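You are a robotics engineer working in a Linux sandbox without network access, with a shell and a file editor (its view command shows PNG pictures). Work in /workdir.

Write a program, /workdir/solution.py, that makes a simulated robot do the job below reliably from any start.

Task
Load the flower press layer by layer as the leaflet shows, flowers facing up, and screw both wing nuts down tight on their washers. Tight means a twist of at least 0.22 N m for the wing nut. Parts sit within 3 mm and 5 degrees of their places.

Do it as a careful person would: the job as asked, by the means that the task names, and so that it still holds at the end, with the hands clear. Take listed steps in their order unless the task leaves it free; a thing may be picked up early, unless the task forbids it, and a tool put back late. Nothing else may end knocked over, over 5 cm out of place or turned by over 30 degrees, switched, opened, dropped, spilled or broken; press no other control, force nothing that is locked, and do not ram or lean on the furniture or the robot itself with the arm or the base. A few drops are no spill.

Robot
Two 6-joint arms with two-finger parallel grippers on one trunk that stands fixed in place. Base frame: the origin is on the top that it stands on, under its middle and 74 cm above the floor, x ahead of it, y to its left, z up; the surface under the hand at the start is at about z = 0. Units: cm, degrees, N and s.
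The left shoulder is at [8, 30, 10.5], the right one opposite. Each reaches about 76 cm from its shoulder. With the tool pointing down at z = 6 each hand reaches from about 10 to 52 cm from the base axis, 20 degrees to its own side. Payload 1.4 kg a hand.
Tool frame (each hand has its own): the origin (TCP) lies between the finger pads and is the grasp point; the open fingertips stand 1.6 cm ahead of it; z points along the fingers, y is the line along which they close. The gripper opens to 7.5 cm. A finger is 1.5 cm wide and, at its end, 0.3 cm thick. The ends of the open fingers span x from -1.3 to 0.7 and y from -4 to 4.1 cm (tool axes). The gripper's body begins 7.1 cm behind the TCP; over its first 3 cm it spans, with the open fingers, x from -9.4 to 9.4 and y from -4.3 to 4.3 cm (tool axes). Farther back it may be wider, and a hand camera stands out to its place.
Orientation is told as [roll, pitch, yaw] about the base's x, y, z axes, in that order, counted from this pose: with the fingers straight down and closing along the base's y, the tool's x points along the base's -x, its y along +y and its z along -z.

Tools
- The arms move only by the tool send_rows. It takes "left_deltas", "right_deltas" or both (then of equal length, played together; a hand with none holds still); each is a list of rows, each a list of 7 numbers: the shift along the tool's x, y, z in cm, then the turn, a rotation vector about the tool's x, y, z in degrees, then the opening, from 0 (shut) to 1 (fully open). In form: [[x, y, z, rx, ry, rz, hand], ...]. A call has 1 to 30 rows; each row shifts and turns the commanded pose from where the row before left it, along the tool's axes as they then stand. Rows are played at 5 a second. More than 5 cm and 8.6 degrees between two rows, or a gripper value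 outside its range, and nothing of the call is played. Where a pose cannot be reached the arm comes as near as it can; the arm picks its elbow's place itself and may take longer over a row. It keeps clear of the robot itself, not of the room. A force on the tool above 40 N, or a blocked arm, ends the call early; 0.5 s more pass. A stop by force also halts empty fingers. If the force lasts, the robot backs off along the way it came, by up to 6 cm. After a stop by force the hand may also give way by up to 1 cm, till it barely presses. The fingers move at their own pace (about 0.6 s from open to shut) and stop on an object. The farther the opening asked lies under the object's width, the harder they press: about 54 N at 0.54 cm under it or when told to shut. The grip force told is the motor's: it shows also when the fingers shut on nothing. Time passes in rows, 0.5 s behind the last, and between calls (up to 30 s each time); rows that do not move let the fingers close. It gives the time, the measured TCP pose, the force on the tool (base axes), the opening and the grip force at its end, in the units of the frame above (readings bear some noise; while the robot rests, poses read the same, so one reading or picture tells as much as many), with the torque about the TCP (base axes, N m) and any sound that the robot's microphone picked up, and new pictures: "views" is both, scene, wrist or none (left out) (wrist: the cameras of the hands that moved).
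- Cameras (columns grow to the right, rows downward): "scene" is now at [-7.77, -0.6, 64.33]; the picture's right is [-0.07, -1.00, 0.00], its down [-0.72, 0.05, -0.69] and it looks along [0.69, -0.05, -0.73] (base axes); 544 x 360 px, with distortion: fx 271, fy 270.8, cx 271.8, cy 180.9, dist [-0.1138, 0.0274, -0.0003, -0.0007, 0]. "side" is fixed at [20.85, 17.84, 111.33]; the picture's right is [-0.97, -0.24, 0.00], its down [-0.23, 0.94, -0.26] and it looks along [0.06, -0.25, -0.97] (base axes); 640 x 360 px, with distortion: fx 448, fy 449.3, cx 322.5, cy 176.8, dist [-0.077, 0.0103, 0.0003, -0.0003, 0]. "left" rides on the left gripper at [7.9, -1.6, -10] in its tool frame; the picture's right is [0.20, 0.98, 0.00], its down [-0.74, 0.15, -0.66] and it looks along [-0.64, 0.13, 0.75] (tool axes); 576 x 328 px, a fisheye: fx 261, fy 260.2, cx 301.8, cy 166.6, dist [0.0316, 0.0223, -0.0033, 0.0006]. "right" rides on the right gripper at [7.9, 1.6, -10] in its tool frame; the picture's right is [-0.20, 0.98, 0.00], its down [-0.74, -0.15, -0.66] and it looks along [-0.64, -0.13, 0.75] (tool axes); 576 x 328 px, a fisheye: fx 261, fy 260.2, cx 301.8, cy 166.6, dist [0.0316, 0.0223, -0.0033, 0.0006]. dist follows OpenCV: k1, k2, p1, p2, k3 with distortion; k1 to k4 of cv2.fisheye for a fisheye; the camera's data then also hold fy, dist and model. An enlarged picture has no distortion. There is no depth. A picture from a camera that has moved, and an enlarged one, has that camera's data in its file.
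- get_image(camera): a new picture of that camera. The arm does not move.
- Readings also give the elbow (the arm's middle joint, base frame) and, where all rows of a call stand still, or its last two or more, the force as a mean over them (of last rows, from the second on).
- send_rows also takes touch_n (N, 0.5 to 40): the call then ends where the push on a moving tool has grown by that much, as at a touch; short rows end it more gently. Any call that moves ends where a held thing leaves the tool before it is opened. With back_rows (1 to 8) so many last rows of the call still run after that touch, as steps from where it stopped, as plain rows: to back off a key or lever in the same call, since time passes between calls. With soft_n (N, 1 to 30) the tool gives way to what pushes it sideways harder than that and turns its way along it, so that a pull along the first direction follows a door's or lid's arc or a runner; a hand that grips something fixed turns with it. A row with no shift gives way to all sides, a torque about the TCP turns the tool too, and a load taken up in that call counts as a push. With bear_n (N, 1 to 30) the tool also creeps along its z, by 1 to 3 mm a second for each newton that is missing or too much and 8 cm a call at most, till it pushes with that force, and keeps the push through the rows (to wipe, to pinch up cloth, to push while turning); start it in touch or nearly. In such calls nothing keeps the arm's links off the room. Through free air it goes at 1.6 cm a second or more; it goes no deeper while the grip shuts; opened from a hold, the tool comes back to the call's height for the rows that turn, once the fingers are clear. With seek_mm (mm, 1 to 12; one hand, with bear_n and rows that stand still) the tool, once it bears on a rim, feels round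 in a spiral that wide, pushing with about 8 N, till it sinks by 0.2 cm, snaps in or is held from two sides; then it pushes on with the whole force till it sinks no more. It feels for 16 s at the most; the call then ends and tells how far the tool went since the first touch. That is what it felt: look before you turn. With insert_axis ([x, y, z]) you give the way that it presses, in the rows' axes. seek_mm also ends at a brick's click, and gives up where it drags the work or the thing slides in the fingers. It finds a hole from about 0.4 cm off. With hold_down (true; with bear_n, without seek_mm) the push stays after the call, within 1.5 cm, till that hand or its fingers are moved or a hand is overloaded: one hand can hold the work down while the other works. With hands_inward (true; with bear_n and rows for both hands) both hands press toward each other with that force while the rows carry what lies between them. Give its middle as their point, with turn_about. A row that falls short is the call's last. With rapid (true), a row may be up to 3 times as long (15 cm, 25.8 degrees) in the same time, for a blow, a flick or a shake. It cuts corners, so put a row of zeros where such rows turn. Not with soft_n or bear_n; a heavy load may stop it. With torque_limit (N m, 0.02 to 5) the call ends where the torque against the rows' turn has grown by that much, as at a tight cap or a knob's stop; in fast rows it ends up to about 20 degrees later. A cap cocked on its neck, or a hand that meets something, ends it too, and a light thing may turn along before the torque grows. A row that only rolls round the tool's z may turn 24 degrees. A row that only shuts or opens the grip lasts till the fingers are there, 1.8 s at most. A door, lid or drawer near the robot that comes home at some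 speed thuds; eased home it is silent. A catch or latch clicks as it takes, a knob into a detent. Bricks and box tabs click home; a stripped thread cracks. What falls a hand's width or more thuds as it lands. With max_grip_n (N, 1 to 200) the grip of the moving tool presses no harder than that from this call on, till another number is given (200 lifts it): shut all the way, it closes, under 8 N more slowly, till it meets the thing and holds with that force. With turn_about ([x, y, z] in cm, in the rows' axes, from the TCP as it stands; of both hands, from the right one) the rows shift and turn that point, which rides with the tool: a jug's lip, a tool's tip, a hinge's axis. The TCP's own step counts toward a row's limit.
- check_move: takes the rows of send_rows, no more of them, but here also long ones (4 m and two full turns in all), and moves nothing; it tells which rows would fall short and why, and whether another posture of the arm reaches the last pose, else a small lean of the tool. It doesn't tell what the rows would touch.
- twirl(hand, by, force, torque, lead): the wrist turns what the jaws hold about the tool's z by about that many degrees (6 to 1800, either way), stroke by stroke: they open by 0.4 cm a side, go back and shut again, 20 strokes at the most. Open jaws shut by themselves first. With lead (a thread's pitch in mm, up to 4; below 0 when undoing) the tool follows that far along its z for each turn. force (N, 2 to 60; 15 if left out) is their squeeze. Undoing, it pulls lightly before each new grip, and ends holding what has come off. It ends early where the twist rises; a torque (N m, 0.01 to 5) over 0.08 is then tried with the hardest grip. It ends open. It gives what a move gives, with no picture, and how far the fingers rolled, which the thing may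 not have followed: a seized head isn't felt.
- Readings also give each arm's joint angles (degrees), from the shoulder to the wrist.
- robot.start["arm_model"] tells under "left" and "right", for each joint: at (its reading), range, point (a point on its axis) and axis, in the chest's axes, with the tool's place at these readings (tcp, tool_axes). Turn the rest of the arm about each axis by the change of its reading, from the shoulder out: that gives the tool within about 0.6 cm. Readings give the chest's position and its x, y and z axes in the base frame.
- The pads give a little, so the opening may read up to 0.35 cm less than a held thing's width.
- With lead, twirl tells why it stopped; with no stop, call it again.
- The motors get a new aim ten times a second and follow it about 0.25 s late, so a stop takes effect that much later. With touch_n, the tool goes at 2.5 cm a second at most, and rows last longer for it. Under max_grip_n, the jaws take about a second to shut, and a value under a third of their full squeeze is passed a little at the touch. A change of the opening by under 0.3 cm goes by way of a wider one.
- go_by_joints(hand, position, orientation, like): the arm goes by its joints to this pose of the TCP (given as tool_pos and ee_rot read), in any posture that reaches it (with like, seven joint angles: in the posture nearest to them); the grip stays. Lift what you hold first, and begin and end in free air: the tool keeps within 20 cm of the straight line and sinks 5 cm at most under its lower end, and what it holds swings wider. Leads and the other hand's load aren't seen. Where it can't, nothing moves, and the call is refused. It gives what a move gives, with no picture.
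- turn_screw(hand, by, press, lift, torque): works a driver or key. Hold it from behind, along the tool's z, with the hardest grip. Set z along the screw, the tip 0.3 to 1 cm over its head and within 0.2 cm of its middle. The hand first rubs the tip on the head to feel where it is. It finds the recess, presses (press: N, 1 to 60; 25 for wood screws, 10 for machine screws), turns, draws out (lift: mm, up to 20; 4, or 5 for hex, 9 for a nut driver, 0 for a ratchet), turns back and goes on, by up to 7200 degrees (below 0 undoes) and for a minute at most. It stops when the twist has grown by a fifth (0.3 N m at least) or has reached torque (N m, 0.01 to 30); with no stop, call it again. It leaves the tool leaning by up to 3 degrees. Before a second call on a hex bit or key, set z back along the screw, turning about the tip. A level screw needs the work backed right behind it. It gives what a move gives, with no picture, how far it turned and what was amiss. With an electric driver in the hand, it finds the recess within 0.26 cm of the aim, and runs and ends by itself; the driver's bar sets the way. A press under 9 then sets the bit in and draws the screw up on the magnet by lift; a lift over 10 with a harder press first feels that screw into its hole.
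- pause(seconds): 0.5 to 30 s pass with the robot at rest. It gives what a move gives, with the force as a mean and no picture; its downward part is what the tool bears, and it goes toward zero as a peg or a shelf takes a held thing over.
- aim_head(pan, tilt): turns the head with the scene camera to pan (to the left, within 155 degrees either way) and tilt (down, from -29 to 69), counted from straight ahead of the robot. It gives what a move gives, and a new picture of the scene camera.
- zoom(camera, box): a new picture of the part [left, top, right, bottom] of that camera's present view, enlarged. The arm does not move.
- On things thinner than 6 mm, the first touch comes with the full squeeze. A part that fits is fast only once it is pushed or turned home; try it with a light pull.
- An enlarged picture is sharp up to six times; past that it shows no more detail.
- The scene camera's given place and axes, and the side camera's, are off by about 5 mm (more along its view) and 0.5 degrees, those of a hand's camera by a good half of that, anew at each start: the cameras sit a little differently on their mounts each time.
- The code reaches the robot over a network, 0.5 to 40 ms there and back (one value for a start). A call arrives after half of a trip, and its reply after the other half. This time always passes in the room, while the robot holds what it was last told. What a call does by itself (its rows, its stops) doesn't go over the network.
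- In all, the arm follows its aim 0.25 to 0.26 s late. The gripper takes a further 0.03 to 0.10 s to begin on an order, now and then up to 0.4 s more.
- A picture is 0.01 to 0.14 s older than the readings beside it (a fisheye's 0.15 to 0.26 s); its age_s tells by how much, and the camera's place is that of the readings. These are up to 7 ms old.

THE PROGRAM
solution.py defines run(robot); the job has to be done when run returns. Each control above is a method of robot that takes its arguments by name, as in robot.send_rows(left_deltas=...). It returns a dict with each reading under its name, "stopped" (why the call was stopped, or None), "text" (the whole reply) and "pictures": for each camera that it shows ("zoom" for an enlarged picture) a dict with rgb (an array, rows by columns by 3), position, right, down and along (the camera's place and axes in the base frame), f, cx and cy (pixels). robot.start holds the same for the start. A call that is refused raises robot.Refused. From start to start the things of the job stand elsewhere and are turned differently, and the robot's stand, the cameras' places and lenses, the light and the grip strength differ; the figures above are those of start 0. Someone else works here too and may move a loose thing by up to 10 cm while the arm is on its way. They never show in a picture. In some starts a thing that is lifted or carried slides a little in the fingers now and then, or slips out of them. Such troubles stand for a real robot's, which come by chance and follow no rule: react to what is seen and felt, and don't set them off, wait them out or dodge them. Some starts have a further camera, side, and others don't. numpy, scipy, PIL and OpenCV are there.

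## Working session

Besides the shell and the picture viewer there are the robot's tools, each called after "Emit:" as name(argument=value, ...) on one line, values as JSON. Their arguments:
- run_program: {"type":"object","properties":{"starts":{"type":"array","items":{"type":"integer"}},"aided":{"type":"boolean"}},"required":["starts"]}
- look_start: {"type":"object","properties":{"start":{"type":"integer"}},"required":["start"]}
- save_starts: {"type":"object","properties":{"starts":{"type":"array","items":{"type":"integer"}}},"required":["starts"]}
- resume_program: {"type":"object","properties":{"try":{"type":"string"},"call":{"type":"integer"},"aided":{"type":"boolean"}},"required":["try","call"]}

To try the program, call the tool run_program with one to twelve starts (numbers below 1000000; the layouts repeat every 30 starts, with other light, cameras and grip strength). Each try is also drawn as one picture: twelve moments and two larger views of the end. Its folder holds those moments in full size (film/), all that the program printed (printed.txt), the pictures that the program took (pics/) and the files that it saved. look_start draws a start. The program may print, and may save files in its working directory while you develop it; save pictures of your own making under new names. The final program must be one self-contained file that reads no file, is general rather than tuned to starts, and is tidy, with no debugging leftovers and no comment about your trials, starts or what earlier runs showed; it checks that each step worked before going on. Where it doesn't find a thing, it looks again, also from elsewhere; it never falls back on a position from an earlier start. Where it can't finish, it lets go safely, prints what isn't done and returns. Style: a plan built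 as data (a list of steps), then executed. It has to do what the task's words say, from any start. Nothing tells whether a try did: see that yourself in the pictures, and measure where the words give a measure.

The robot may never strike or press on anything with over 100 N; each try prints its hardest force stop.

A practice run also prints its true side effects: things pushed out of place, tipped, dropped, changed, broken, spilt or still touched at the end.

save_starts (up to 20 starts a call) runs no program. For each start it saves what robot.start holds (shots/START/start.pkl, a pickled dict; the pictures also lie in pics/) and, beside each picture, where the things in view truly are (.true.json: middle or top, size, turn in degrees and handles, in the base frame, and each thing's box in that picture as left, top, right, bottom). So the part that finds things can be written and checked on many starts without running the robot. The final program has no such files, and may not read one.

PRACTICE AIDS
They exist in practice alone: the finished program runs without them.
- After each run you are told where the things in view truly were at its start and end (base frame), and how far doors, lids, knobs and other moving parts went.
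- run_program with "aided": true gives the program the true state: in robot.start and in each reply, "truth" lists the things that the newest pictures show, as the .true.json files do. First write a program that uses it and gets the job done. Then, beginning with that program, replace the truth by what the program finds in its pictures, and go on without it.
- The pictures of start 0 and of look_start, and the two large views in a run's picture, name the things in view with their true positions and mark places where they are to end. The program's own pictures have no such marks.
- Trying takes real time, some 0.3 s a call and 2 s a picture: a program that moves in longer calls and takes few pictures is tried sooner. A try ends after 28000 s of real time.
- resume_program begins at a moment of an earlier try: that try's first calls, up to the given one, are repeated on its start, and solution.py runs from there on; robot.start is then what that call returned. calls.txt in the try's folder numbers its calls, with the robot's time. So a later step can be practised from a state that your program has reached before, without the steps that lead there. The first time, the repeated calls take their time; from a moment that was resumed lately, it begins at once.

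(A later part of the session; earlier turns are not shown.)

```bash
cd /workdir && cat src/c_vision.py
```

```text
# ---------------------------------------------------------------- pictures and model fitting

def camera_pose(picture):
    axes = np.array([picture["right"], picture["down"], picture["along"]], float).T
    return pose(picture["position"], squared(axes))


class View:
    """A picture, the frame of its camera, and a mask of what the robot hides in it."""

    def __init__(self, picture, frame):
        self.frame = frame
        self.image = picture["rgb"].astype(np.float32)
        self.size = np.array(self.image.shape[1::-1])
        self.focal = np.array([picture["f"], picture.get("fy", picture["f"])])
        self.centre = np.array([picture["cx"], picture["cy"]])
        self.model, self.dist = picture.get("model"), picture.get("dist")
        self.mask = np.zeros(self.image.shape[:2], np.uint8)
        self.maps = {}
        self.board_colour = np.array([190.0, 168.0, 138.0])

    def project(self, points):
        """Pixels of points that are given in the camera's axes."""
        k, side = self.dist, points[..., :2]
        if self.model == "fisheye":
            radius = length(side) + 1e-9
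            angle = np.minimum(np.arctan2(radius, points[..., 2]), 1.7)
            a = angle * angle
            flat = side * (angle * (1 + a * (k[0] + a * (k[1] + a * (k[2] + a * k[3])))) / radius)[..., None]
        else:
            flat = side / np.maximum(points[..., 2:], 0.1)
            if k is not None:
                x, y = flat[..., 0], flat[..., 1]
                a = np.minimum(x * x + y * y, 4)
                gain = 1 + a * (k[0] + a * (k[1] + a * k[4]))
                flat = np.stack([x * gain + 2 * k[2] * x * y + k[3] * (a + 2 * x * x),
                                 y * gain + 2 * k[3] * x * y + k[2] * (a + 2 * y * y)], -1)
        return flat * self.focal + self.centre

    def pixels(self, points, frame=None):
        to_camera = inverse(self.frame.world)
        return self.project(carry(to_camera if frame is None else to_camera @ frame.world, points))

    def sample(self, pixels, image=None):
        image = self.image if image is None else image
        where = np.clip(pixels, -1, 4000).reshape(len(pixels), -1, 2).astype(np.float32)
        values = cv2.remap(image, where, None, cv2.INTER_LINEAR, borderMode=cv2.BORDER_REPLICATE)
        return values.reshape(*pixels.shape[:-1], -1)

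    def tones(self, colours):
        """Logarithms of green, of red over green and of blue over green, all against the board's."""
        red, green, blue = np.moveaxis(np.log((colours + 3) / (self.board_colour + 3)), -1, 0)
        return np.stack([green, red - green, blue - green], -1)

    def shows(self, pixels):
        inside = np.all((pixels > 3) & (pixels < self.size - 4), -1)
        at = np.clip(pixels, 0, self.size - 1).astype(int)
        return inside & (self.mask[at[..., 1], at[..., 0]] == 0)

    def hide(self, points, frame=None, margin=2):
        """Masks the convex hull of the points."""
        hull = cv2.convexHull(np.clip(self.pixels(points, frame), -9000, 9000).astype(np.int32))
        cv2.fillConvexPoly(self.mask, hull, 1)
        cv2.polylines(self.mask, [hull], True, 1, 2 * margin)

    def edge_maps(self, blur):
        """Capped edge strength across each of eight directions."""
        if blur not in self.maps:
            smooth = cv2.GaussianBlur(self.image, (0, 0), 1.0)
            gx, gy = cv2.Sobel(smooth, -1, 1, 0) / 8, cv2.Sobel(smooth, -1, 0, 1) / 8
            xx, xy, yy = (gx * gx).sum(2), (gx * gy).sum(2), (gy * gy).sum(2)
            maps = []
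            for a in np.arange(8) * np.pi / 8:
                c, s = np.float32(np.cos(a)), np.float32(np.sin(a))
                across = np.sqrt(np.abs(c * c * xx + 2 * c * s * xy + s * s * yy))
                along = np.sqrt(np.abs(s * s * xx - 2 * c * s * xy + c * c * yy))
                strength = np.clip((across - along) / 12, 0, 1)
                strength[self.mask > 0] = 0.1
                maps.append(cv2.GaussianBlur(strength, (0, 0), blur))
            self.maps[blur] = np.array(maps)
        return self.maps[blur]


class Trace:
    """The stretches of a thing's outline that a view should show."""

    def __init__(self, view, thing, others):
        self.view, self.thing = view, thing
        eye = view.frame.place
        points, steps = thing.shape.outline(carry(inverse(thing.world), eye))
        at = view.pixels(points, thing)
        seen = view.shows(at)
        for other in others:
            if seen.any():
                into = inverse(other.world)
                seen[seen] = ~other.shape.hides(carry(into @ thing.world, points[seen]), carry(into, eye))
        self.points, self.at = points[seen], at[seen]
        self.lengthwise = np.abs(unit(steps[seen])[:, 1]) > 0.9
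        along = (view.pixels(self.points + 0.05 * steps[seen], thing) - self.at) * 20
        self.weight = np.minimum(length(along) / 3, 1)
        self.along = unit(along)
        self.normal = self.along[:, ::-1] * [-1, 1]

    def snap(self, reach):
        """Finds, across the outline, the clearest edge within so many pixels."""
        offsets = np.arange(-reach - 3, reach + 3.01, 0.5)
        lines = (self.at[:, None, None] + offsets[:, None, None] * self.normal[:, None, None]
                 + np.array([-1.0, 0, 1.0])[:, None] * self.along[:, None, None])
        profile = self.view.sample(lines).mean(2)
        strength = length(ndimage.gaussian_filter1d(profile, 1.6, axis=1, order=1)) * 2
        peak = np.zeros(strength.shape, bool)
        peak[:, 1:-1] = (strength[:, 1:-1] >= strength[:, :-2]) & (strength[:, 1:-1] > strength[:, 2:])
        worth = peak * np.sqrt(strength) * np.exp(-0.5 * (offsets / reach) ** 2) * (np.abs(offsets) <= reach)
        best, row = np.clip(worth.argmax(1), 1, len(offsets) - 2), np.arange(len(self.at))
        before, top, after = (strength[row, best + i] for i in (-1, 0, 1))
        offset = offsets[best] + 0.5 * np.clip(0.5 * (before - after) / (before - 2 * top + after - 1e-9), -1, 1)
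        self.edge = self.at + offset[:, None] * self.normal
        self.trust = self.weight * np.clip(top / 3 - 1, 0, 1) * (np.abs(offset) <= reach) * self.view.shows(self.edge)

    def misses(self):
        return ((self.view.pixels(self.points, self.thing) - self.edge) * self.normal).sum(1)


def traces_of(views, things, others):
    traces = [Trace(view, thing, others) for view in views for thing in things]
    return [trace for trace in traces if len(trace.points) > 2]


def search(views, things, frame, steps, others=(), blur=1.5):
    """Moves the frame by that one of the steps which lays the outlines best on edges."""
    traces, start = traces_of(views, things, others), frame.local
    scores = np.zeros(len(steps))
    for trace in traces:
        stride = max(1, len(trace.points) * len(steps) // 400000, int(0.7 / trace.weight.mean()))
        trace.points, trace.weight = trace.points[::stride], trace.weight[::stride] * stride
        trace.bin = np.round(np.arctan2(*trace.normal[::stride].T[::-1]) / (np.pi / 8)).astype(int) % 8
    candidates = [nudged(start, step) for step in steps]
    placed = {}
    for used in {t.thing for t in traces} | {t.view.frame for t in traces}:
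        worlds = []
        for frame.local in candidates if depends(used, frame) else [start]:
            worlds.append(used.world)
        placed[used] = np.array(worlds)
    for trace in traces:
        into = np.linalg.inv(placed[trace.view.frame]) @ placed[trace.thing]
        at = trace.view.project(trace.points @ into[:, :3, :3].transpose(0, 2, 1) + into[:, None, :3, 3])
        at = np.clip(np.rint(at), 0, trace.view.size - 1).astype(int)
        scores += trace.view.edge_maps(blur)[trace.bin, at[..., 1], at[..., 0]] @ trace.weight
    frame.local = candidates[int(scores.argmax())] if traces else start
    return scores.max() / (sum(trace.weight.sum() for trace in traces) + 1e-9)


def depends(frame, ancestor):
    return frame is not None and (frame is ancestor or depends(frame.parent, ancestor))


def fit(views, things, free, others=(), reaches=(6, 4, 3, 2, 2), expected=None):
    """Adjusts the free frames, {frame: spreads}, until the outlines lie on edges.

    Returns each thing's agreement with the views.
    """
    expected = {frame: frame.local for frame in free} | (expected or {})
    spread = np.concatenate([np.asarray(s, float) for s in free.values()]) + 1e-4
    traces = []
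    for reach in reaches:
        traces = traces_of(views, things, others)
        if not traces:
            break
        for trace in traces:
            trace.snap(reach)
        misses = [trace.misses() for trace in traces]
        columns = []
        for frame in free:
            start = frame.local
            moved = [depends(t.thing, frame) != depends(t.view.frame, frame) for t in traces]
            for axis in np.eye(6):
                frame.local = nudged(start, 1e-3 * axis)
                columns.append(np.concatenate([(t.misses() - miss) * 1e3 if moves else 0 * miss
                                               for t, miss, moves in zip(traces, misses, moved)]))
            frame.local = start
        jacobian, miss = np.array(columns).T, np.concatenate(misses)
        trust = np.concatenate([trace.trust for trace in traces])
        off = np.concatenate([step_to(frame.local, expected[frame]) for frame in free])
        step = np.zeros(len(off))
        for scale in reach * np.array([0.6, 0.45, 0.3, 0.25, 0.25]):
            weight = trust / (1 + ((miss + jacobian @ step) / scale) ** 2) / (1 + scale ** 2)
            normal = jacobian.T @ (jacobian * weight[:, None]) + np.diag(spread ** -2)
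            step = -np.linalg.solve(normal, jacobian.T @ (weight * miss) + off / spread ** 2)
        for frame, part in zip(free, step.reshape(-1, 6)):
            frame.local = nudged(frame.local, part)
    return {thing: agreement([trace for trace in traces if trace.thing is thing]) for thing in things}


def agreement(traces):
    """The share of an outline that lies on edges, lengthwise or crosswise if that is less, and how much of it shows."""
    if not traces:
        return 0.0, 0.0
    met, shown, lengthwise = joined([(t.trust * (np.abs(t.misses()) < 1.2), t.weight, t.lengthwise) for t in traces])
    shares = [met[group].sum() / shown[group].sum() for group in (lengthwise, ~lengthwise) if shown[group].sum() > 12]
    return min(shares, default=0.0), shown.sum()
```

```bash
cd /workdir && cat src/d_kin.py
```

```text
# ---------------------------------------------------------------- arms

JOINTS = [0, 1, 3, 4, 5, 6]


def read_pose(reply, side):
    roll, pitch, yaw = reply[side + "_ee_rot"]
    return pose(reply[side + "_tool_pos"], turn(Z * yaw) @ turn(Y * pitch) @ turn(X * roll) @ DOWN)


class Chain:
    """The arm's kinematics in the robot's base frame."""

    def __init__(self, model, chest):
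        self.home, self.limits = np.array(model["at"])[JOINTS], np.array(model["range"])[JOINTS]
        self.points, self.axes = np.array(model["point"])[JOINTS] + chest, unit(np.array(model["axis"])[JOINTS])
        self.tool = pose(np.array(model["tcp"]) + chest, squared(np.array(model["tool_axes"]).T))

    def links(self, angles):
        """The tool's pose, and a point on each joint's axis with that axis."""
        rotation, shift, points, axes = np.eye(3), np.zeros(3), [], []
        for axis, point, angle in zip(self.axes, self.points, angles - self.home):
            points.append(rotation @ point + shift)
            axes.append(rotation @ axis)
            rotation = rotation @ turn(axis * angle)
            shift = points[-1] - rotation @ point
        return pose(shift, rotation) @ self.tool, np.array(points), np.array(axes)

    def forward(self, angles):
        return self.links(angles)[0]

    def jacobian(self, angles):
        tool, points, axes = self.links(angles)
        return tool, np.vstack([np.radians(np.cross(axes, tool[:3, 3] - points)).T, axes.T])

    def solve(self, target, angles):
        """Joint angles near the given ones that reach the pose, limits aside; None if there are none."""
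        for _ in range(30):
            tool, jacobian = self.jacobian(angles)
            miss = step_to(target, tool)
            if np.abs(miss).max() < 1e-3:
                return angles
            step = np.linalg.solve(jacobian.T @ jacobian + 1e-4 * np.eye(6), jacobian.T @ miss)
            angles = angles + step * min(1, 25 / np.abs(step).max())
        return None

    def guess(self, target):
        """A posture with the elbow up that faces the pose and is rolled like it."""
        wrist = carry(target, [-4.5, 0, -16]) - self.points[0]
        angles = np.array([heading(wrist) * np.sign(self.axes[0, 2]), 25, 85, 65, 90, 0])
        tool, _, axes = self.links(angles)
        angles[5] = wrapped(heading(target[:3, 1]) - heading(tool[:3, 1])) * np.sign(axes[5, 2])
        return angles

    def room(self, angles):
        """The least distance of a joint from its limit."""
        return np.minimum(angles - self.limits[:, 0], self.limits[:, 1] - angles).min()


class Calibration:
    """Learns from the hand camera's fixes how far the true joint angles lie from those read."""
    PLAY = np.array([0.25, 0.03, 0.03, 0.06, 0.12, 0.1])

    def __init__(self):
        self.angles, self.ways, self.errors, self.gains = (np.zeros((0, 6)) for _ in range(4))

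    def likeness(self, angles, way):
        apart = ((angles - self.angles) * [1, 1, 1, 1, 1, 0.4]) ** 2
        smooth = 9 + 0.5 * np.exp(-apart.sum(1) / 5000) + 0.03 * np.exp(-apart.sum(1) / 300)
        return smooth[:, None] + (0.5 * self.PLAY) ** 2 * way * self.ways

    def add(self, angles, way, true_angles):
        self.angles, self.ways = np.vstack([self.angles, angles]), np.vstack([self.ways, way])
        self.errors = np.vstack([self.errors, true_angles - angles + self.PLAY * way])
        likeness = np.array([self.likeness(a, w) for a, w in zip(self.angles, self.ways)])
        noise = 0.01 * np.eye(len(self.angles))
        self.gains = np.array([np.linalg.solve(likeness[..., j] + noise, self.errors[:, j]) for j in range(6)]).T

    def offset(self, angles, way):
        return (self.likeness(angles, way) * self.gains).sum(0) - self.PLAY * way


class Arm:
    """Moves one hand through poses on the board, making up for its joints' friction and play."""
    LAG = np.array([[-0.5, -1.6, -0.7, -1.0, -0.75, -0.65], [0.45, 1.05, 0.55, 0.7, 0.6, 0.6]])
    MARGIN = 2.5

    def __init__(self, robot, side, base):
        self.robot, self.side, self.base = robot, side, base
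        self.sign = 1 if side == "left" else -1
        self.chain = Chain(robot.start["arm_model"][side], np.array(robot.start["chest position"]))
        self.calibration = Calibration()
        self.lag, self.way, self.slip = self.LAG.copy(), np.zeros(6), np.zeros(6)
        self.tool = Frame(pose())
        mount = inverse(read_pose(robot.start, side)) @ camera_pose(robot.start["pictures"][side])
        self.camera = Frame(mount, self.tool)
        self.first_view = View(robot.start["pictures"][side], self.camera)
        self.opening, self.in_step = 1.0, False
        self.take(robot.start)
        self.aim, self.commanded = self.angles, read_pose(robot.start, side)

    def take(self, reply):
        self.reply, self.gap = reply, reply[self.side + "_finger_gap"]
        rounded = np.array(reply[self.side + "_joint angles"])[JOINTS]
        angles = self.chain.solve(read_pose(reply, self.side), rounded)
        self.angles = rounded if angles is None else angles
        self.tool.local = self.base.world @ self.chain.forward(self.true_angles())

    def true_angles(self):
        return self.angles + self.calibration.offset(self.angles, self.way) + self.slip

    def fix(self, seen, learn):
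        """Takes the tool's pose as the camera has measured it."""
        angles = self.chain.solve(inverse(self.base.world) @ seen, self.true_angles())
        if angles is not None:
            if learn:
                self.calibration.add(self.angles, self.way, angles)
            self.slip = angles - self.angles - self.calibration.offset(self.angles, self.way)
        self.tool.local = seen

    def angles_for(self, target):
        """True joint angles for a pose of the tool with the elbow up, limits aside; None if there are none."""
        target = inverse(self.base.world) @ target
        angles = self.chain.solve(target, self.chain.guess(target))
        return None if angles is None else np.r_[angles[:5], wrapped(angles[5])]

    def room_at(self, target):
        """How many degrees the joints have to spare at this pose; negative if it is out of reach."""
        angles = self.angles_for(target)
        if angles is None:
            return -99.0
        return min(self.chain.room(angles - self.calibration.offset(angles, 0)), angles[2] - 25) - self.MARGIN

    def nearest_angles(self, target, near):
        """Angles that bring the tool to the pose's place, leaning it where a joint is at its limit."""
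        target = inverse(self.base.world) @ target
        limits = self.chain.limits + self.calibration.offset(near, 0)[:, None] + [self.MARGIN, -self.MARGIN]
        limits[2, 0] = 15
        angles, weight = near, np.array([1, 1, 1, 0.02, 0.02, 0.02])
        for _ in range(12):
            tool, jacobian = self.chain.jacobian(angles)
            jacobian, miss = jacobian * weight[:, None], step_to(target, tool) * weight
            step = np.linalg.lstsq(jacobian, miss, rcond=None)[0]
            stuck = (angles + step < limits[:, 0]) | (angles + step > limits[:, 1])
            if stuck.any():
                step = np.clip(angles + step, *limits.T) - angles
                step[~stuck] += np.linalg.lstsq(jacobian[:, ~stuck], miss - jacobian @ step, rcond=None)[0]
            angles = np.clip(angles + step * min(1, 10 / (np.abs(step).max() + 1e-9)), *limits.T)
            if np.abs(step).max() < 1e-3:
                break
        if length(self.chain.forward(angles)[:3, 3] - target[:3, 3]) > 1:
            raise Trouble(f"the {self.side} arm cannot reach far enough")
        return angles

    def path(self, targets, pace):
        """True joint angles along straight lines through the poses, about `pace` cm apart."""
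        path, start, angles = [], self.tool.local, self.true_angles()
        for target in targets:
            first, last = angles, self.angles_for(target)
            last = self.nearest_angles(target, first if last is None else last)
            shift = target[:3, 3] - start[:3, 3]
            swing = max(np.abs(last - first)[[0, 5]].max(), length(step_to(target, start)[3:]))
            count = int(np.ceil(max(length(shift) / pace, swing / min(7, 5 * pace), 1e-6)))
            shares = np.arange(1, count + 1) / count
            if count > 2:
                shares = np.r_[0.4 / count, shares[:-1], 1 - 0.3 / count, 1]
            for share in shares:
                axes = (self.base.world @ self.chain.forward(first + (last - first) * share))[:3, :3]
                angles = self.nearest_angles(pose(start[:3, 3] + shift * share, axes), angles)
                path.append(angles)
            start = target
        return path

    def move(self, *targets, pace=2.0, **options):
        return self.follow(self.path(targets, pace), **options)

    def follow(self, path, free=True, wait=1, **options):
        """Plays true joint angles. In free air, the friction that shows at the end is remembered."""
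        far, aims = self.true_angles(), []
        way, start_way = self.way.copy(), self.way.copy()
        moved = np.zeros(6, bool)
        self.slip = self.slip * np.exp(-length(path[-1] - far) ** 2 / 600)
        for angles in path:
            back = ((angles - far) * way <= 0) & (np.abs(angles - far) > 0.08)
            way = np.where(back, np.sign(angles - far), way)
            ahead = (angles - far) * way > 0
            far, moved = np.where(ahead, angles, far), moved | ahead
            wanted = far - self.slip - self.calibration.offset(far - self.calibration.offset(far, way), way)
            lag = np.where(way > 0, self.lag[1], np.where(way < 0, self.lag[0], 0))
            aims.append(np.clip(wanted + lag * np.where(way == start_way, 1, 0.9), *(self.chain.limits.T + [[0.3], [-0.3]])))
        self.way = way
        reply = self.send(aims + aims[-1:] * wait, **options)
        if free and np.abs(self.aim - self.angles).max() > 3.5:
            self.lose_step()
        elif free and not reply["stopped"]:
            for j in np.nonzero(moved)[0]:
                row = int(way[j] > 0)
                self.lag[row, j] = np.clip(self.aim[j] - self.angles[j], self.LAG[row, j] - 0.8, self.LAG[row, j] + 0.8)
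        return reply

    def send(self, aims, **options):
        rows = []
        for aim in aims:
            whole = inverse(self.commanded) @ self.chain.forward(aim)
            count = int(np.ceil(max(length(whole[:3, 3]) / 4.5, length(turn_of(whole[:3, :3])) / 8.2, 1e-6)))
            for i in range(1, count + 1):
                reached = self.chain.forward(self.aim + (aim - self.aim) * i / count)
                row = inverse(self.commanded) @ reached
                rows.append([*map(float, row[:3, 3]), *map(float, turn_of(row[:3, :3])), self.opening])
                self.commanded = reached
            self.aim = aim
        for first in range(0, len(rows), 30):
            self.take(self.robot.send_rows(**{self.side + "_deltas": rows[first:first + 30]}, **options))
            if self.reply["stopped"]:
                self.lose_step()
                break
        return self.reply

    def lose_step(self):
        """After a stop the command is only known to lie near the reading."""
        self.aim, self.commanded, self.in_step = self.angles, self.chain.forward(self.angles), False

    def regain_step(self):
        """Makes the commanded pose known again. To be called in free air."""
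        if self.in_step:
            return
        aim = np.clip(self.angles, *(self.chain.limits.T + [[0.5], [-0.5]]))
        target = self.chain.forward(aim)
        axes = target[:3, :3] @ DOWN
        angles = np.degrees([np.arctan2(axes[2, 1], axes[2, 2]), -np.arcsin(axes[2, 0]), np.arctan2(axes[1, 0], axes[0, 0])])
        try:
            self.take(self.robot.go_by_joints(hand=self.side, position=target[:3, 3].tolist(), orientation=angles.tolist(),
                                              like=np.insert(aim, 2, 0).tolist()))
        except self.robot.Refused:
            return
        self.aim, self.commanded, self.in_step = aim, target, True

    def may_go(self, targets):
        """Asks the robot whether its own body is in the way through the poses."""
        try:
            path = self.path(targets, 6)
        except Trouble:
            return False
        path = [path[round(i)] for i in np.linspace(0, len(path) - 1, min(len(path), 30))]
        poses = [self.commanded] + [self.chain.forward(a - self.calibration.offset(a, 0)) for a in path]
        rows = [[*map(float, step[:3, 3]), *map(float, turn_of(step[:3, :3])), self.opening]
                for step in (inverse(a) @ b for a, b in zip(poses, poses[1:]))]
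        return "would meet" not in self.robot.check_move(**{self.side + "_deltas": rows})["text"]

    def settle(self, target, within=0.12, tries=4):
        """Makes small corrections until the readings put the tool at the pose."""
        for _ in range(tries):
            miss = step_to(target, self.tool.local)
            if length(miss * [1, 1, 0.7, 0.1, 0.1, 0.1]) < within:
                return
            self.move(target)

    def grip(self, gap, force=None):
        """Opens or shuts the fingers to a gap in cm."""
        self.opening = float(np.clip(gap / 7.5, 0, 1))
        self.send([self.aim] * 3, **({} if force is None else {"max_grip_n": force}))

    def view(self, picture=None):
        """A new picture of the hand's camera, with the hand itself masked."""
        view = View(picture or self.robot.get_image(camera=self.side)["pictures"][self.side], self.camera)
        for hull in Fingers(self.gap).hulls():
            view.hide(hull, self.tool, max(2, int(view.focal[0] / 130)))
        return view

    def close_view(self, point, half):
        """An enlarged picture of the hand's camera around a point."""
        edges = np.clip(self.first_view.pixels(point), half, self.first_view.size - half) + [[-half], [half]]
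        return self.view(self.robot.zoom(camera=self.side, box=edges.ravel().astype(int).tolist())["pictures"]["zoom"])

    def hulls(self):
        """Convex lumps, as points on the board, that together enclose the arm."""
        _, joints, _ = self.chain.links(self.true_angles())
        joints = list(carry(self.base.world, joints[[0, 1, 2, 3]])) + [carry(self.tool.local, [-4.5, 0, z]) for z in (-18, -11)]
        ball = 4.6 * unit(grid((1, 1), (1, 1), (1, 1)))
        lumps = [np.vstack([a + ball, b + ball]) for a, b in zip(joints, joints[1:])]
        return lumps + [carry(self.tool.local, hull) for hull in hand_shape(round(self.gap, 1)).solids]

    def find_mount(self):
        """Measures where the camera sits on the hand from how it sees the open fingers."""
        view, fingers = self.first_view, Thing("fingers", Fingers(self.gap), pose(), self.tool)
        expected = {self.camera: self.camera.local}
        search([view], [fingers], self.camera, grid((0.9, 0.1), (0.7, 0.1), 0, 0, 0, 0))
        return fit([view], [fingers], {self.camera: [0.3] * 3 + [0.2] * 3}, reaches=(6, 5, 4, 3, 2, 2), expected=expected)[fingers][0]
```

```bash
cd /workdir && cat src/e_find.py src/f_place.py
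```

```text
# ---------------------------------------------------------------- finding things by their colour

TONES = {"board": (0, 0, 0), "table": (-0.08, -0.09, 0.17), "press": (-0.01, 0.12, -0.16), "card": (-0.34, 0.17, -0.24),
         "yellow sheet": (0.26, -0.1, -0.16), "blue sheet": (0.08, -0.25, 0.31), "blotter": (0.25, -0.1, 0.17),
         "plate": (-0.61, 0.21, -0.06), "washer": (0.1, -0.08, 0.16)}


class TopView:
    """The views' tones as seen from straight above, if everything lay at the height of `middle`."""

    def __init__(self, views, middle, half, scale):
        xs, ys = (np.arange(-h, h, 1 / scale) for h in half)
        self.points, self.scale = middle + np.stack(np.meshgrid(xs, ys, 0, indexing="ij"), -1)[:, :, 0], scale
        self.tones, self.seen_by = np.zeros(self.points.shape), np.full(self.points.shape[:2], -1)
        for index, view in enumerate(views):
            at = view.pixels(self.points)
            new = view.shows(at) & (self.seen_by < 0)
            self.tones[new], self.seen_by[new] = view.tones(view.sample(at))[new], index

    def likeness(self, kind, rivals):
        odds = {name: np.exp(-0.5 * length((self.tones - TONES[name]) / [0.15, 0.06, 0.07]) ** 2) for name in {kind, *rivals}}
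        return np.where(self.seen_by < 0, 0.25, odds[kind] / (sum(odds.values()) + 0.002))

    def match(self, likeness, outside, reach, yaws):
        """The score and pose at which a figure best covers the likeness, with a rim that does not.

        outside(x, y) tells how far outside the figure a point lies.
        """
        steps = np.arange(-int(reach * self.scale), int(reach * self.scale) + 1) / self.scale
        x, y = np.meshgrid(steps, steps, indexing="ij")
        best = (-1, None)
        for yaw in yaws:
            c, s = np.cos(np.radians(yaw)), np.sin(np.radians(yaw))
            distance = outside(c * x + s * y, c * y - s * x)
            inside, rim = distance < 0, (distance > 0) & (distance < 0.5 + 0.07 * reach)
            scores = cv2.filter2D(likeness.astype(np.float32), -1, inside / inside.sum() - 0.7 * rim / rim.sum(),
                                  borderType=cv2.BORDER_CONSTANT)
            at = np.unravel_index(scores.argmax(), scores.shape)
            if scores[at] > best[0]:
                best = (scores[at], pose(self.points[at], turn(Z * yaw)))
        return best

    def covered(self, where, outside):
        local = carry(inverse(where), self.points)
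        return outside(local[..., 0], local[..., 1]) < 0.5


def outside_strip(x, y):
    return np.maximum(np.abs(x) - HALF_WIDTH, np.abs(y) - HALF_LENGTH)


def outside_washer(x, y):
    return np.hypot(x, y) - WASHER_RADIUS


def outside_board(x, y):
    low, high = BOARD_BOX
    return np.maximum.reduce([low[0] - x, x - high[0], low[1] - y, y - high[1]])


def come_to_rest(part, eye, supports):
    """Slides a level part along the line of sight until it lies on something."""
    outside = outside_strip if part.shape.radius > 5 else outside_washer
    spots = grid((HALF_WIDTH, 0.25), (HALF_LENGTH, 0.25), 0)
    spots = spots[outside(spots[:, 0], spots[:, 1]) < 0] @ part.local[:3, :3].T
    above = Z * (1.0 if part.kind == "nut" else THICKNESS[part.kind])
    ray = (part.place - eye) / (part.place - eye)[2]
    for z in np.arange(min(9.0, eye[2] - 4), -0.6, -0.5):
        floor = np.sort(heights(eye + ray * (z + above[2] - eye[2]) + spots, supports))[-11]
        if floor >= z - 0.25:
            part.local = pose(eye + ray * (floor + above[2] - eye[2]) - above, part.local[:3, :3])
            return


def pin_down(views, part, others, spreads, enough=0.6):
    """Fits a part to the views, searching around its pose if need be. Returns the share of its outline on edges."""
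    start, fine = part.local, (5, 4, 3, 2, 2)
    quality = fit(views, [part], {part: spreads}, others, fine)[part][0]
    if quality < enough:
        first, part.local = part.local, start
        blur = max(view.focal[0] / length(view.frame.place - part.place) for view in views) * 0.05 + 1
        strip = part.shape.radius > 5
        shifts = grid((0.6, 0.15), (1.8, 0.15), (0.9, 0.15), 0, 0, 0) if strip else grid(*[(0.8, 0.1)] * 3, 0, 0, 0)
        turns = grid(0, 0, 0, (14, 1), (8, 2), (4, 1)) if strip else grid(0, 0, 0, (24, 4), (24, 4), 0)
        for size in (1, 0.5):
            for steps in (shifts, turns):
                search(views, [part], part, size * steps @ np.kron(np.eye(2), part.local[:3, :3].T), others, blur)
        second = fit(views, [part], {part: [0.4] * 3 + [5] * 3}, others, (8, 6) + fine)[part][0]
        if second > quality + 0.08:
            return second
        part.local = first
    return quality


def find_flat_parts(views, kind, count, supports, area):
    """Up to so many strips or washers."""
    washer = kind == "washer"
    top = TopView(views, *area, 7 if washer else 3)
    likeness = top.likeness(kind, [name for name in TONES if name != "washer"])
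    outside, reach, yaws = (outside_washer, 2, [0]) if washer else (outside_strip, 10.5, np.arange(-90, 90, 5))
    found = []
    for _ in range(count + 3):
        score, where = top.match(likeness, outside, reach, yaws)
        if score < 0.2 or len(found) == count:
            break
        covered = top.covered(where, outside)
        likeness[covered] = 0
        part = Thing(kind, part_shape(kind), where)
        come_to_rest(part, views[top.seen_by[covered].max()].frame.place, supports)
        search(views, [part], part, grid((0.5, 0.1), (0.5, 0.1), 0, 0, 0, 0 if washer else (3, 1)), supports + [part], 1)
        if pin_down(views, part, supports + [part], [0.3, 0.3, 0, 0, 0, 2]) > 0.5:
            found.append(part)
    return found


def is_brass(tones):
    green, red, blue = np.moveaxis(tones, -1, 0)
    return (blue < np.minimum(-0.45, -2.2 * red)) & (red > -0.15) & (green > -2)


def find_nuts(views, count, supports, area):
    """Rough places of up to so many nuts."""
    top = TopView(views, *area, 6)
    patches = is_brass(top.tones)
    labels, number = ndimage.label(ndimage.binary_dilation(patches, iterations=3))
    sizes = ndimage.sum(patches, labels, np.arange(1, number + 1)) / top.scale ** 2
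    found = []
    for index in [i for i in np.argsort(-sizes) if 0.3 < sizes[i] < 16][:count]:
        patch = patches & (labels == index + 1)
        nut = Thing("nut", part_shape("nut"), pose(top.points[patch].mean(0)))
        come_to_rest(nut, views[top.seen_by[patch].max()].frame.place, supports)
        found.append(nut)
    return found


class Silhouette:
    """The brass in a view around a point, to compare poses of a nut with."""
    SIZE = 96

    def __init__(self, view, point):
        self.view, self.into = view, inverse(view.frame.world)
        self.scale = self.SIZE / 8 * length(point - view.frame.place) / view.focal[0]
        self.corner = view.pixels(point) - self.SIZE / 2 / self.scale
        at = self.corner + np.stack(np.meshgrid(*[np.arange(self.SIZE)] * 2), -1) / self.scale
        self.shown = view.shows(at)
        self.brass = is_brass(view.tones(view.sample(at, cv2.GaussianBlur(view.image, (0, 0), 0.8)))) & self.shown
        labels, number = ndimage.label(ndimage.binary_dilation(self.brass, iterations=4))
        self.brass &= labels == np.bincount(labels[self.brass], minlength=1).argmax()

    def drawn(self, where):
        image = np.zeros((self.SIZE, self.SIZE), np.uint8)
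        for solid in part_shape("nut").solids:
            at = (self.view.project(carry(self.into @ where, solid)) - self.corner) * self.scale
            cv2.fillConvexPoly(image, cv2.convexHull((at * 8).astype(np.int32)), 1, shift=3)
        return (image > 0) & self.shown

    def centred(self, where):
        """The pose, shifted across the line of sight so that its picture is centred on the brass."""
        drawn = self.drawn(where)
        if not drawn.any() or not self.brass.any():
            return where
        down, right = (np.argwhere(self.brass).mean(0) - np.argwhere(drawn).mean(0)) * 8 / self.SIZE
        return shifted(where, self.into[:3, :3].T @ [right, down, 0])


def match_nut(views, nut, others, any_way):
    """Finds a nut's pose from its silhouettes and then its edges. Returns the overlap and the share on edges."""
    shapes = [Silhouette(view, nut.middle) for view in views]

    def overlap(where):
        pairs = [(shape.drawn(where), shape.brass) for shape in shapes]
        return sum((a & b).sum() for a, b in pairs) / (sum((a | b).sum() for a, b in pairs) + 1)

    def about_middle(axes):
        return pose(nut.middle - axes @ nut.shape.middle, axes)

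    def climbed(where):
        score = overlap(where)
        for size in (1, 1, 1, 0.5, 0.5, 0.25):
            for step in np.vstack([np.eye(6), -np.eye(6)]) * ([0.2] * 3 + [7] * 3) * size:
                trial = nudged(where @ pose(nut.shape.middle), step) @ pose(-nut.shape.middle)
                if (better := overlap(trial)) > score:
                    score, where = better, trial
        return where

    guesses = [nut.world]
    if any_way:
        turns = [turn(Z * yaw) for yaw in range(0, 180, 15)]
        turns += [turn(Z * yaw) @ turn(Y * tilt) @ turn(Z * spin) for tilt in (35, 65, 90, 116, 150, 180)
                  for yaw in range(0, 360, 20) for spin in (0, -35, 35, 90)]
        guesses += [shapes[0].centred(about_middle(axes)) for axes in turns]
    results, parent = [], nut.parent
    for where in sorted(guesses, key=overlap, reverse=True)[:6]:
        nut.local, nut.parent = climbed(where), None
        quality = fit(views, [nut], {nut: [0.3] * 3 + [6] * 3}, others, (10, 8, 6, 4, 3, 2))[nut][0]
        results.append((overlap(nut.local), quality, nut.local))
    score, quality, nut.local = max(results, key=lambda result: result[0] + result[1])
    nut.attach(parent)
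    return score, quality

# ---------------------------------------------------------------- the workplace as it is seen

TRAVEL_Z = 13.0
SEARCH_AREA = (np.array([-8, 0, 3.0]), (24, 48))


def hand_pose(place, yaw, lean=0.0):
    """Fingers down; a lean above zero tips the hand toward its camera's side."""
    return pose(place, turn(Z * yaw) @ turn(Y * -lean) @ DOWN)


def at_height(p, z):
    return shifted(p, Z * (z - p[2, 3]))


def overall(agreements):
    shares, amounts = np.array(list(agreements.values())).T
    return shares @ amounts / (amounts.sum() + 1e-9), amounts.sum()


class Workplace:
    """Keeps track of the board, the press, the parts and the hands."""

    def __init__(self, robot):
        self.robot = robot
        self.base = Frame(pose([-35, 0, 0]))
        self.head = Frame(pose(), self.base)
        self.board, self.press = Thing("board", board_shape(), pose()), Thing("press", press_shape(), pose())
        self.backdrop = Thing("backdrop", Shape([np.vstack([box((15, -60, 0), (40, 60, 6.5)), box((30, -60, 0), (40, 60, 28))])], (), 2), pose())
        self.arms = [Arm(robot, side, self.base) for side in ("left", "right")]
        self.loose, self.fitted, self.board_colours = [], [], {}
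        self.take_head_picture(robot.start["pictures"]["scene"])

    @property
    def things(self):
        return [self.board, self.press] + self.loose + self.fitted

    def held_by(self, arm):
        return next((part for part in self.loose if part.parent is arm.tool), None)

    def clearance(self, thing, ignored=()):
        """How far a thing keeps from the table and from all other things."""
        gaps = [gap_between(thing, other) for other in self.things + [self.backdrop] if other not in ignored]
        return min(gaps + [carry(thing.world, thing.shape.corners)[:, 2].min()])

    def hand_clearance(self, tool, gap, part=None):
        return self.clearance(Thing("hand", hand_shape(round(gap, 1)), tool), [part])

    # ---- pictures

    def balanced(self, view):
        """Gives the view the colour that the bare board has in its camera."""
        points = grid((16, 1), (37, 1), 0) + [-3, 0, BOARD_TOP + 0.05]
        points = points[view.shows(view.pixels(points))]
        for thing in self.things:
            into = inverse(thing.world)
            points = points[~thing.shape.hides(carry(into, points), carry(into, view.frame.place))]
        if len(points) > 100:
            self.board_colours[view.frame] = np.median(view.sample(view.pixels(points)), 0)
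        view.board_colour = self.board_colours.get(view.frame, view.board_colour)
        return view

    def take_head_picture(self, picture):
        self.head.local = camera_pose(picture)
        self.head_whole = self.masked(picture)

    def masked(self, picture):
        view = View(picture, self.head)
        for arm in self.arms:
            for hull in arm.hulls():
                view.hide(hull, margin=max(1, int(view.focal[0] / 400)))
        return view

    def head_view(self, points):
        """An enlarged picture of the head's camera that holds the points."""
        size, at = self.head_whole.size, self.head_whole.pixels(points)
        half = size / 2 * np.clip((np.ptp(at, axis=0) / size).max() * 1.08, 1 / 6, 1)
        edges = np.clip((at.min(0) + at.max(0)) / 2, half, size - half) + [-half, half]
        picture = self.robot.zoom(camera="scene", box=edges.round().astype(int).ravel().tolist())["pictures"]["zoom"]
        return self.balanced(self.masked(picture))

    # ---- the board and the cameras

    def spot_board(self):
        """Finds the board in the head's whole picture. Returns how well it and the press show there."""
        view, trial = self.head_whole, Frame(pose())
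        view.frame = Frame(self.head.local)
        top = TopView([view], [35, 0, BOARD_TOP], (35, 70), 1.5)
        warmth = top.tones[..., 1] - top.tones[..., 2]
        wood = np.clip((warmth - np.percentile(warmth[top.seen_by == 0], 20)) / 0.1 - 1, -1, 1) * (top.seen_by == 0)
        trial.local = at_height(top.match(wood, outside_board, 48, np.arange(-20, 21, 2))[1], 0)
        things = [Thing(t.kind, t.shape, pose(), trial) for t in (self.board, self.press)]
        search([view], things, trial, grid((3, 0.5), (4, 1), 0, 0, 0, (3, 1)), things, 1.2)
        search([view], things[1:], trial, grid((0.9, 0.3), (7, 0.3), 0, 0, 0, 0), things, 1.0)
        search([view], things, trial, grid((0.9, 0.3), (0.6, 0.3), 0, 0, 0, (4, 0.5)), things, 1.0)
        quality = fit([view], things, {trial: [2, 2, 0, 0, 0, 2]}, things, (3, 2, 2))[things[1]][0]
        view.frame, self.base.local = self.head, inverse(trial.local)
        for arm in self.arms:
            arm.take(arm.reply)
        return quality

    def aim_head(self, point):
        ray = carry(inverse(self.base.local), point) - self.head.local[:3, 3]
        tilt = np.degrees(np.arctan2(-ray[2], length(ray[:2])))
        self.take_head_picture(self.robot.aim_head(pan=float(heading(ray)), tilt=float(min(tilt, 68)))["pictures"]["scene"])

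    def overview(self):
        """Two enlarged pictures of the board and the table in front of it."""
        return [self.head_view(box((-29, -3 * s, 0), (14, 43 * s, 3))) for s in (1, -1)]

    def locate_head(self, views):
        """Measures the head's place from the board. Returns how well the press shows."""
        things = [self.board, self.press]
        search(views, things, self.head, grid((1, 0.25), (1, 0.25), (1.5, 0.5), 0, 0, 0), things, 2)
        return fit(views, things, {self.head: [1, 1, 1, 0.7, 0.7, 0.7], self.press: [0.05, 0.05, 0, 0, 0, 0.3]}, things,
                   (5, 4, 3, 2, 2, 2), {self.press: pose()})[self.press][0]

    def landmarks(self, arm):
        return [t for t in self.things if t.parent is not arm.tool and t.kind != "nut"]

    def locate_hand(self, arm):
        """Measures where the hand is from a picture of its camera, which it returns."""
        view, marks, others, expected = arm.view(), self.landmarks(arm), self.things, arm.tool.local
        practised = len(arm.calibration.angles) > 0
        quality, amount = 0, 0
        if practised:
            quality, amount = overall(fit([view], marks, {arm.tool: [0.4] * 3 + [1] * 3}, others, (10, 7, 5, 3, 2, 2)))
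        if quality < 0.55:
            first, arm.tool.local = arm.tool.local, expected
            view.frame = Frame(arm.camera.world)
            for size in (0.5, 0.3) if practised else (1, 1, 0.5):
                search([view], marks, view.frame, size * grid(0, 0, 0, (7.2, 1.2), (7.2, 1.2), (8.4, 1.2)), others, 3)
                search([view], marks, view.frame, size * grid((2, 0.5), (2, 0.5), (1.5, 0.5), 0, 0, 0), others, 2.5)
            arm.tool.local, view.frame = view.frame.local @ inverse(arm.camera.local), arm.camera
            second = overall(fit([view], marks, {arm.tool: [1] * 3 + [2] * 3}, others, (12, 9, 7, 5, 3, 2, 2)))
            if second[0] > quality + 0.05:
                quality, amount = second
            else:
                arm.tool.local = first
        if quality > (0.45 if practised else 0.55):
            arm.fix(arm.tool.local, amount > 300 and quality > 0.55)
        else:
            arm.tool.local = expected
        return self.balanced(view)

    # ---- the parts

    def find_parts(self, views, wanted):
        """Adds the parts that the views show, until there are so many of each kind."""
        for kind in sorted(set(wanted), key=lambda name: (name == "nut", name == "washer", name)):
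            count = wanted.count(kind) - sum(part.kind == kind for part in self.loose)
            if count <= 0:
                continue
            masks = [view.mask.copy() for view in views]
            covered = [t for t in self.things if t.kind == kind or (t.kind == "yellow sheet" and kind == "nut" and t in self.loose)]
            for view, thing in itertools.product(views, covered):
                view.hide(thing.shape.corners, thing)
            if kind != "nut":
                self.loose += find_flat_parts(views, kind, count, self.things, SEARCH_AREA)
            for nut in find_nuts(views, count + 3, self.things, SEARCH_AREA) if kind == "nut" else []:
                if count > 0 and self.confirm_nut(nut, views):
                    self.loose.append(nut)
                    count -= 1
            for view, mask in zip(views, masks):
                view.mask, view.maps = mask, {}

    def confirm_nut(self, nut, views):
        arm = next((arm for arm in self.arms if arm.camera is views[0].frame), None)
        view = arm.close_view(nut.middle, 60) if arm else self.head_view(nut.middle + box([-3] * 3, [3] * 3))
        overlap, quality = match_nut([self.balanced(view)], nut, self.things + [nut], True)
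        ray = nut.middle - view.frame.place
        points = carry(nut.world, nut.shape.points)
        drops = np.arange(-4, 4, 0.05)
        afloat = [(points[:, 2] - drop - heights(points + ray * drop / -ray[2], self.things)).min() > 0 for drop in drops]
        nut.local = shifted(nut.local, ray * drops[np.argmin(afloat)] / -ray[2])
        return overlap > 0.45 and quality > 0.5

    def follow_part(self, views, part):
        """Fits a part that should be near its known pose. Returns whether it is there."""
        if part.kind == "nut":
            close = [view for view in views if view.model is None]
            overlap, quality = match_nut(close, part, self.things, False)
            if quality < 0.65 or overlap < 0.6:
                overlap, quality = match_nut(close, part, self.things, True)
            return overlap > 0.45 and quality > 0.5
        spreads = [0.3, 0.3, 0.1, 0.5, 0.5, 2] if part.parent is None else [0.2] * 3 + [2] * 3
        return pin_down(views, part, self.things, spreads) > 0.45

    def look_at(self, arm, part, with_head=False):
        """Measures the hand and a part, and with the head also the press. Returns whether the part is where it was."""
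        views = [self.locate_hand(arm)]
        small = part.shape.radius < 5
        if small:
            views.append(self.balanced(arm.close_view(part.middle, 60)))
        if with_head:
            views.append(self.head_view(part.middle + box(*np.outer([-1, 1], [3, 3, 3] if small else [4, 10, 3]))))
        before = part.local
        if not self.follow_part(views, part):
            part.local = before
            return False
        if with_head:
            free = {arm.tool: [0.1] * 3 + [0.3] * 3, part: [0.2] * 3 + [2] * 3, self.press: [0.04, 0.04, 0, 0, 0, 0.2]}
            fit(views, list({*self.landmarks(arm), part}), free, self.things, (3, 2, 2))
            arm.fix(arm.tool.local, False)
        return True
```

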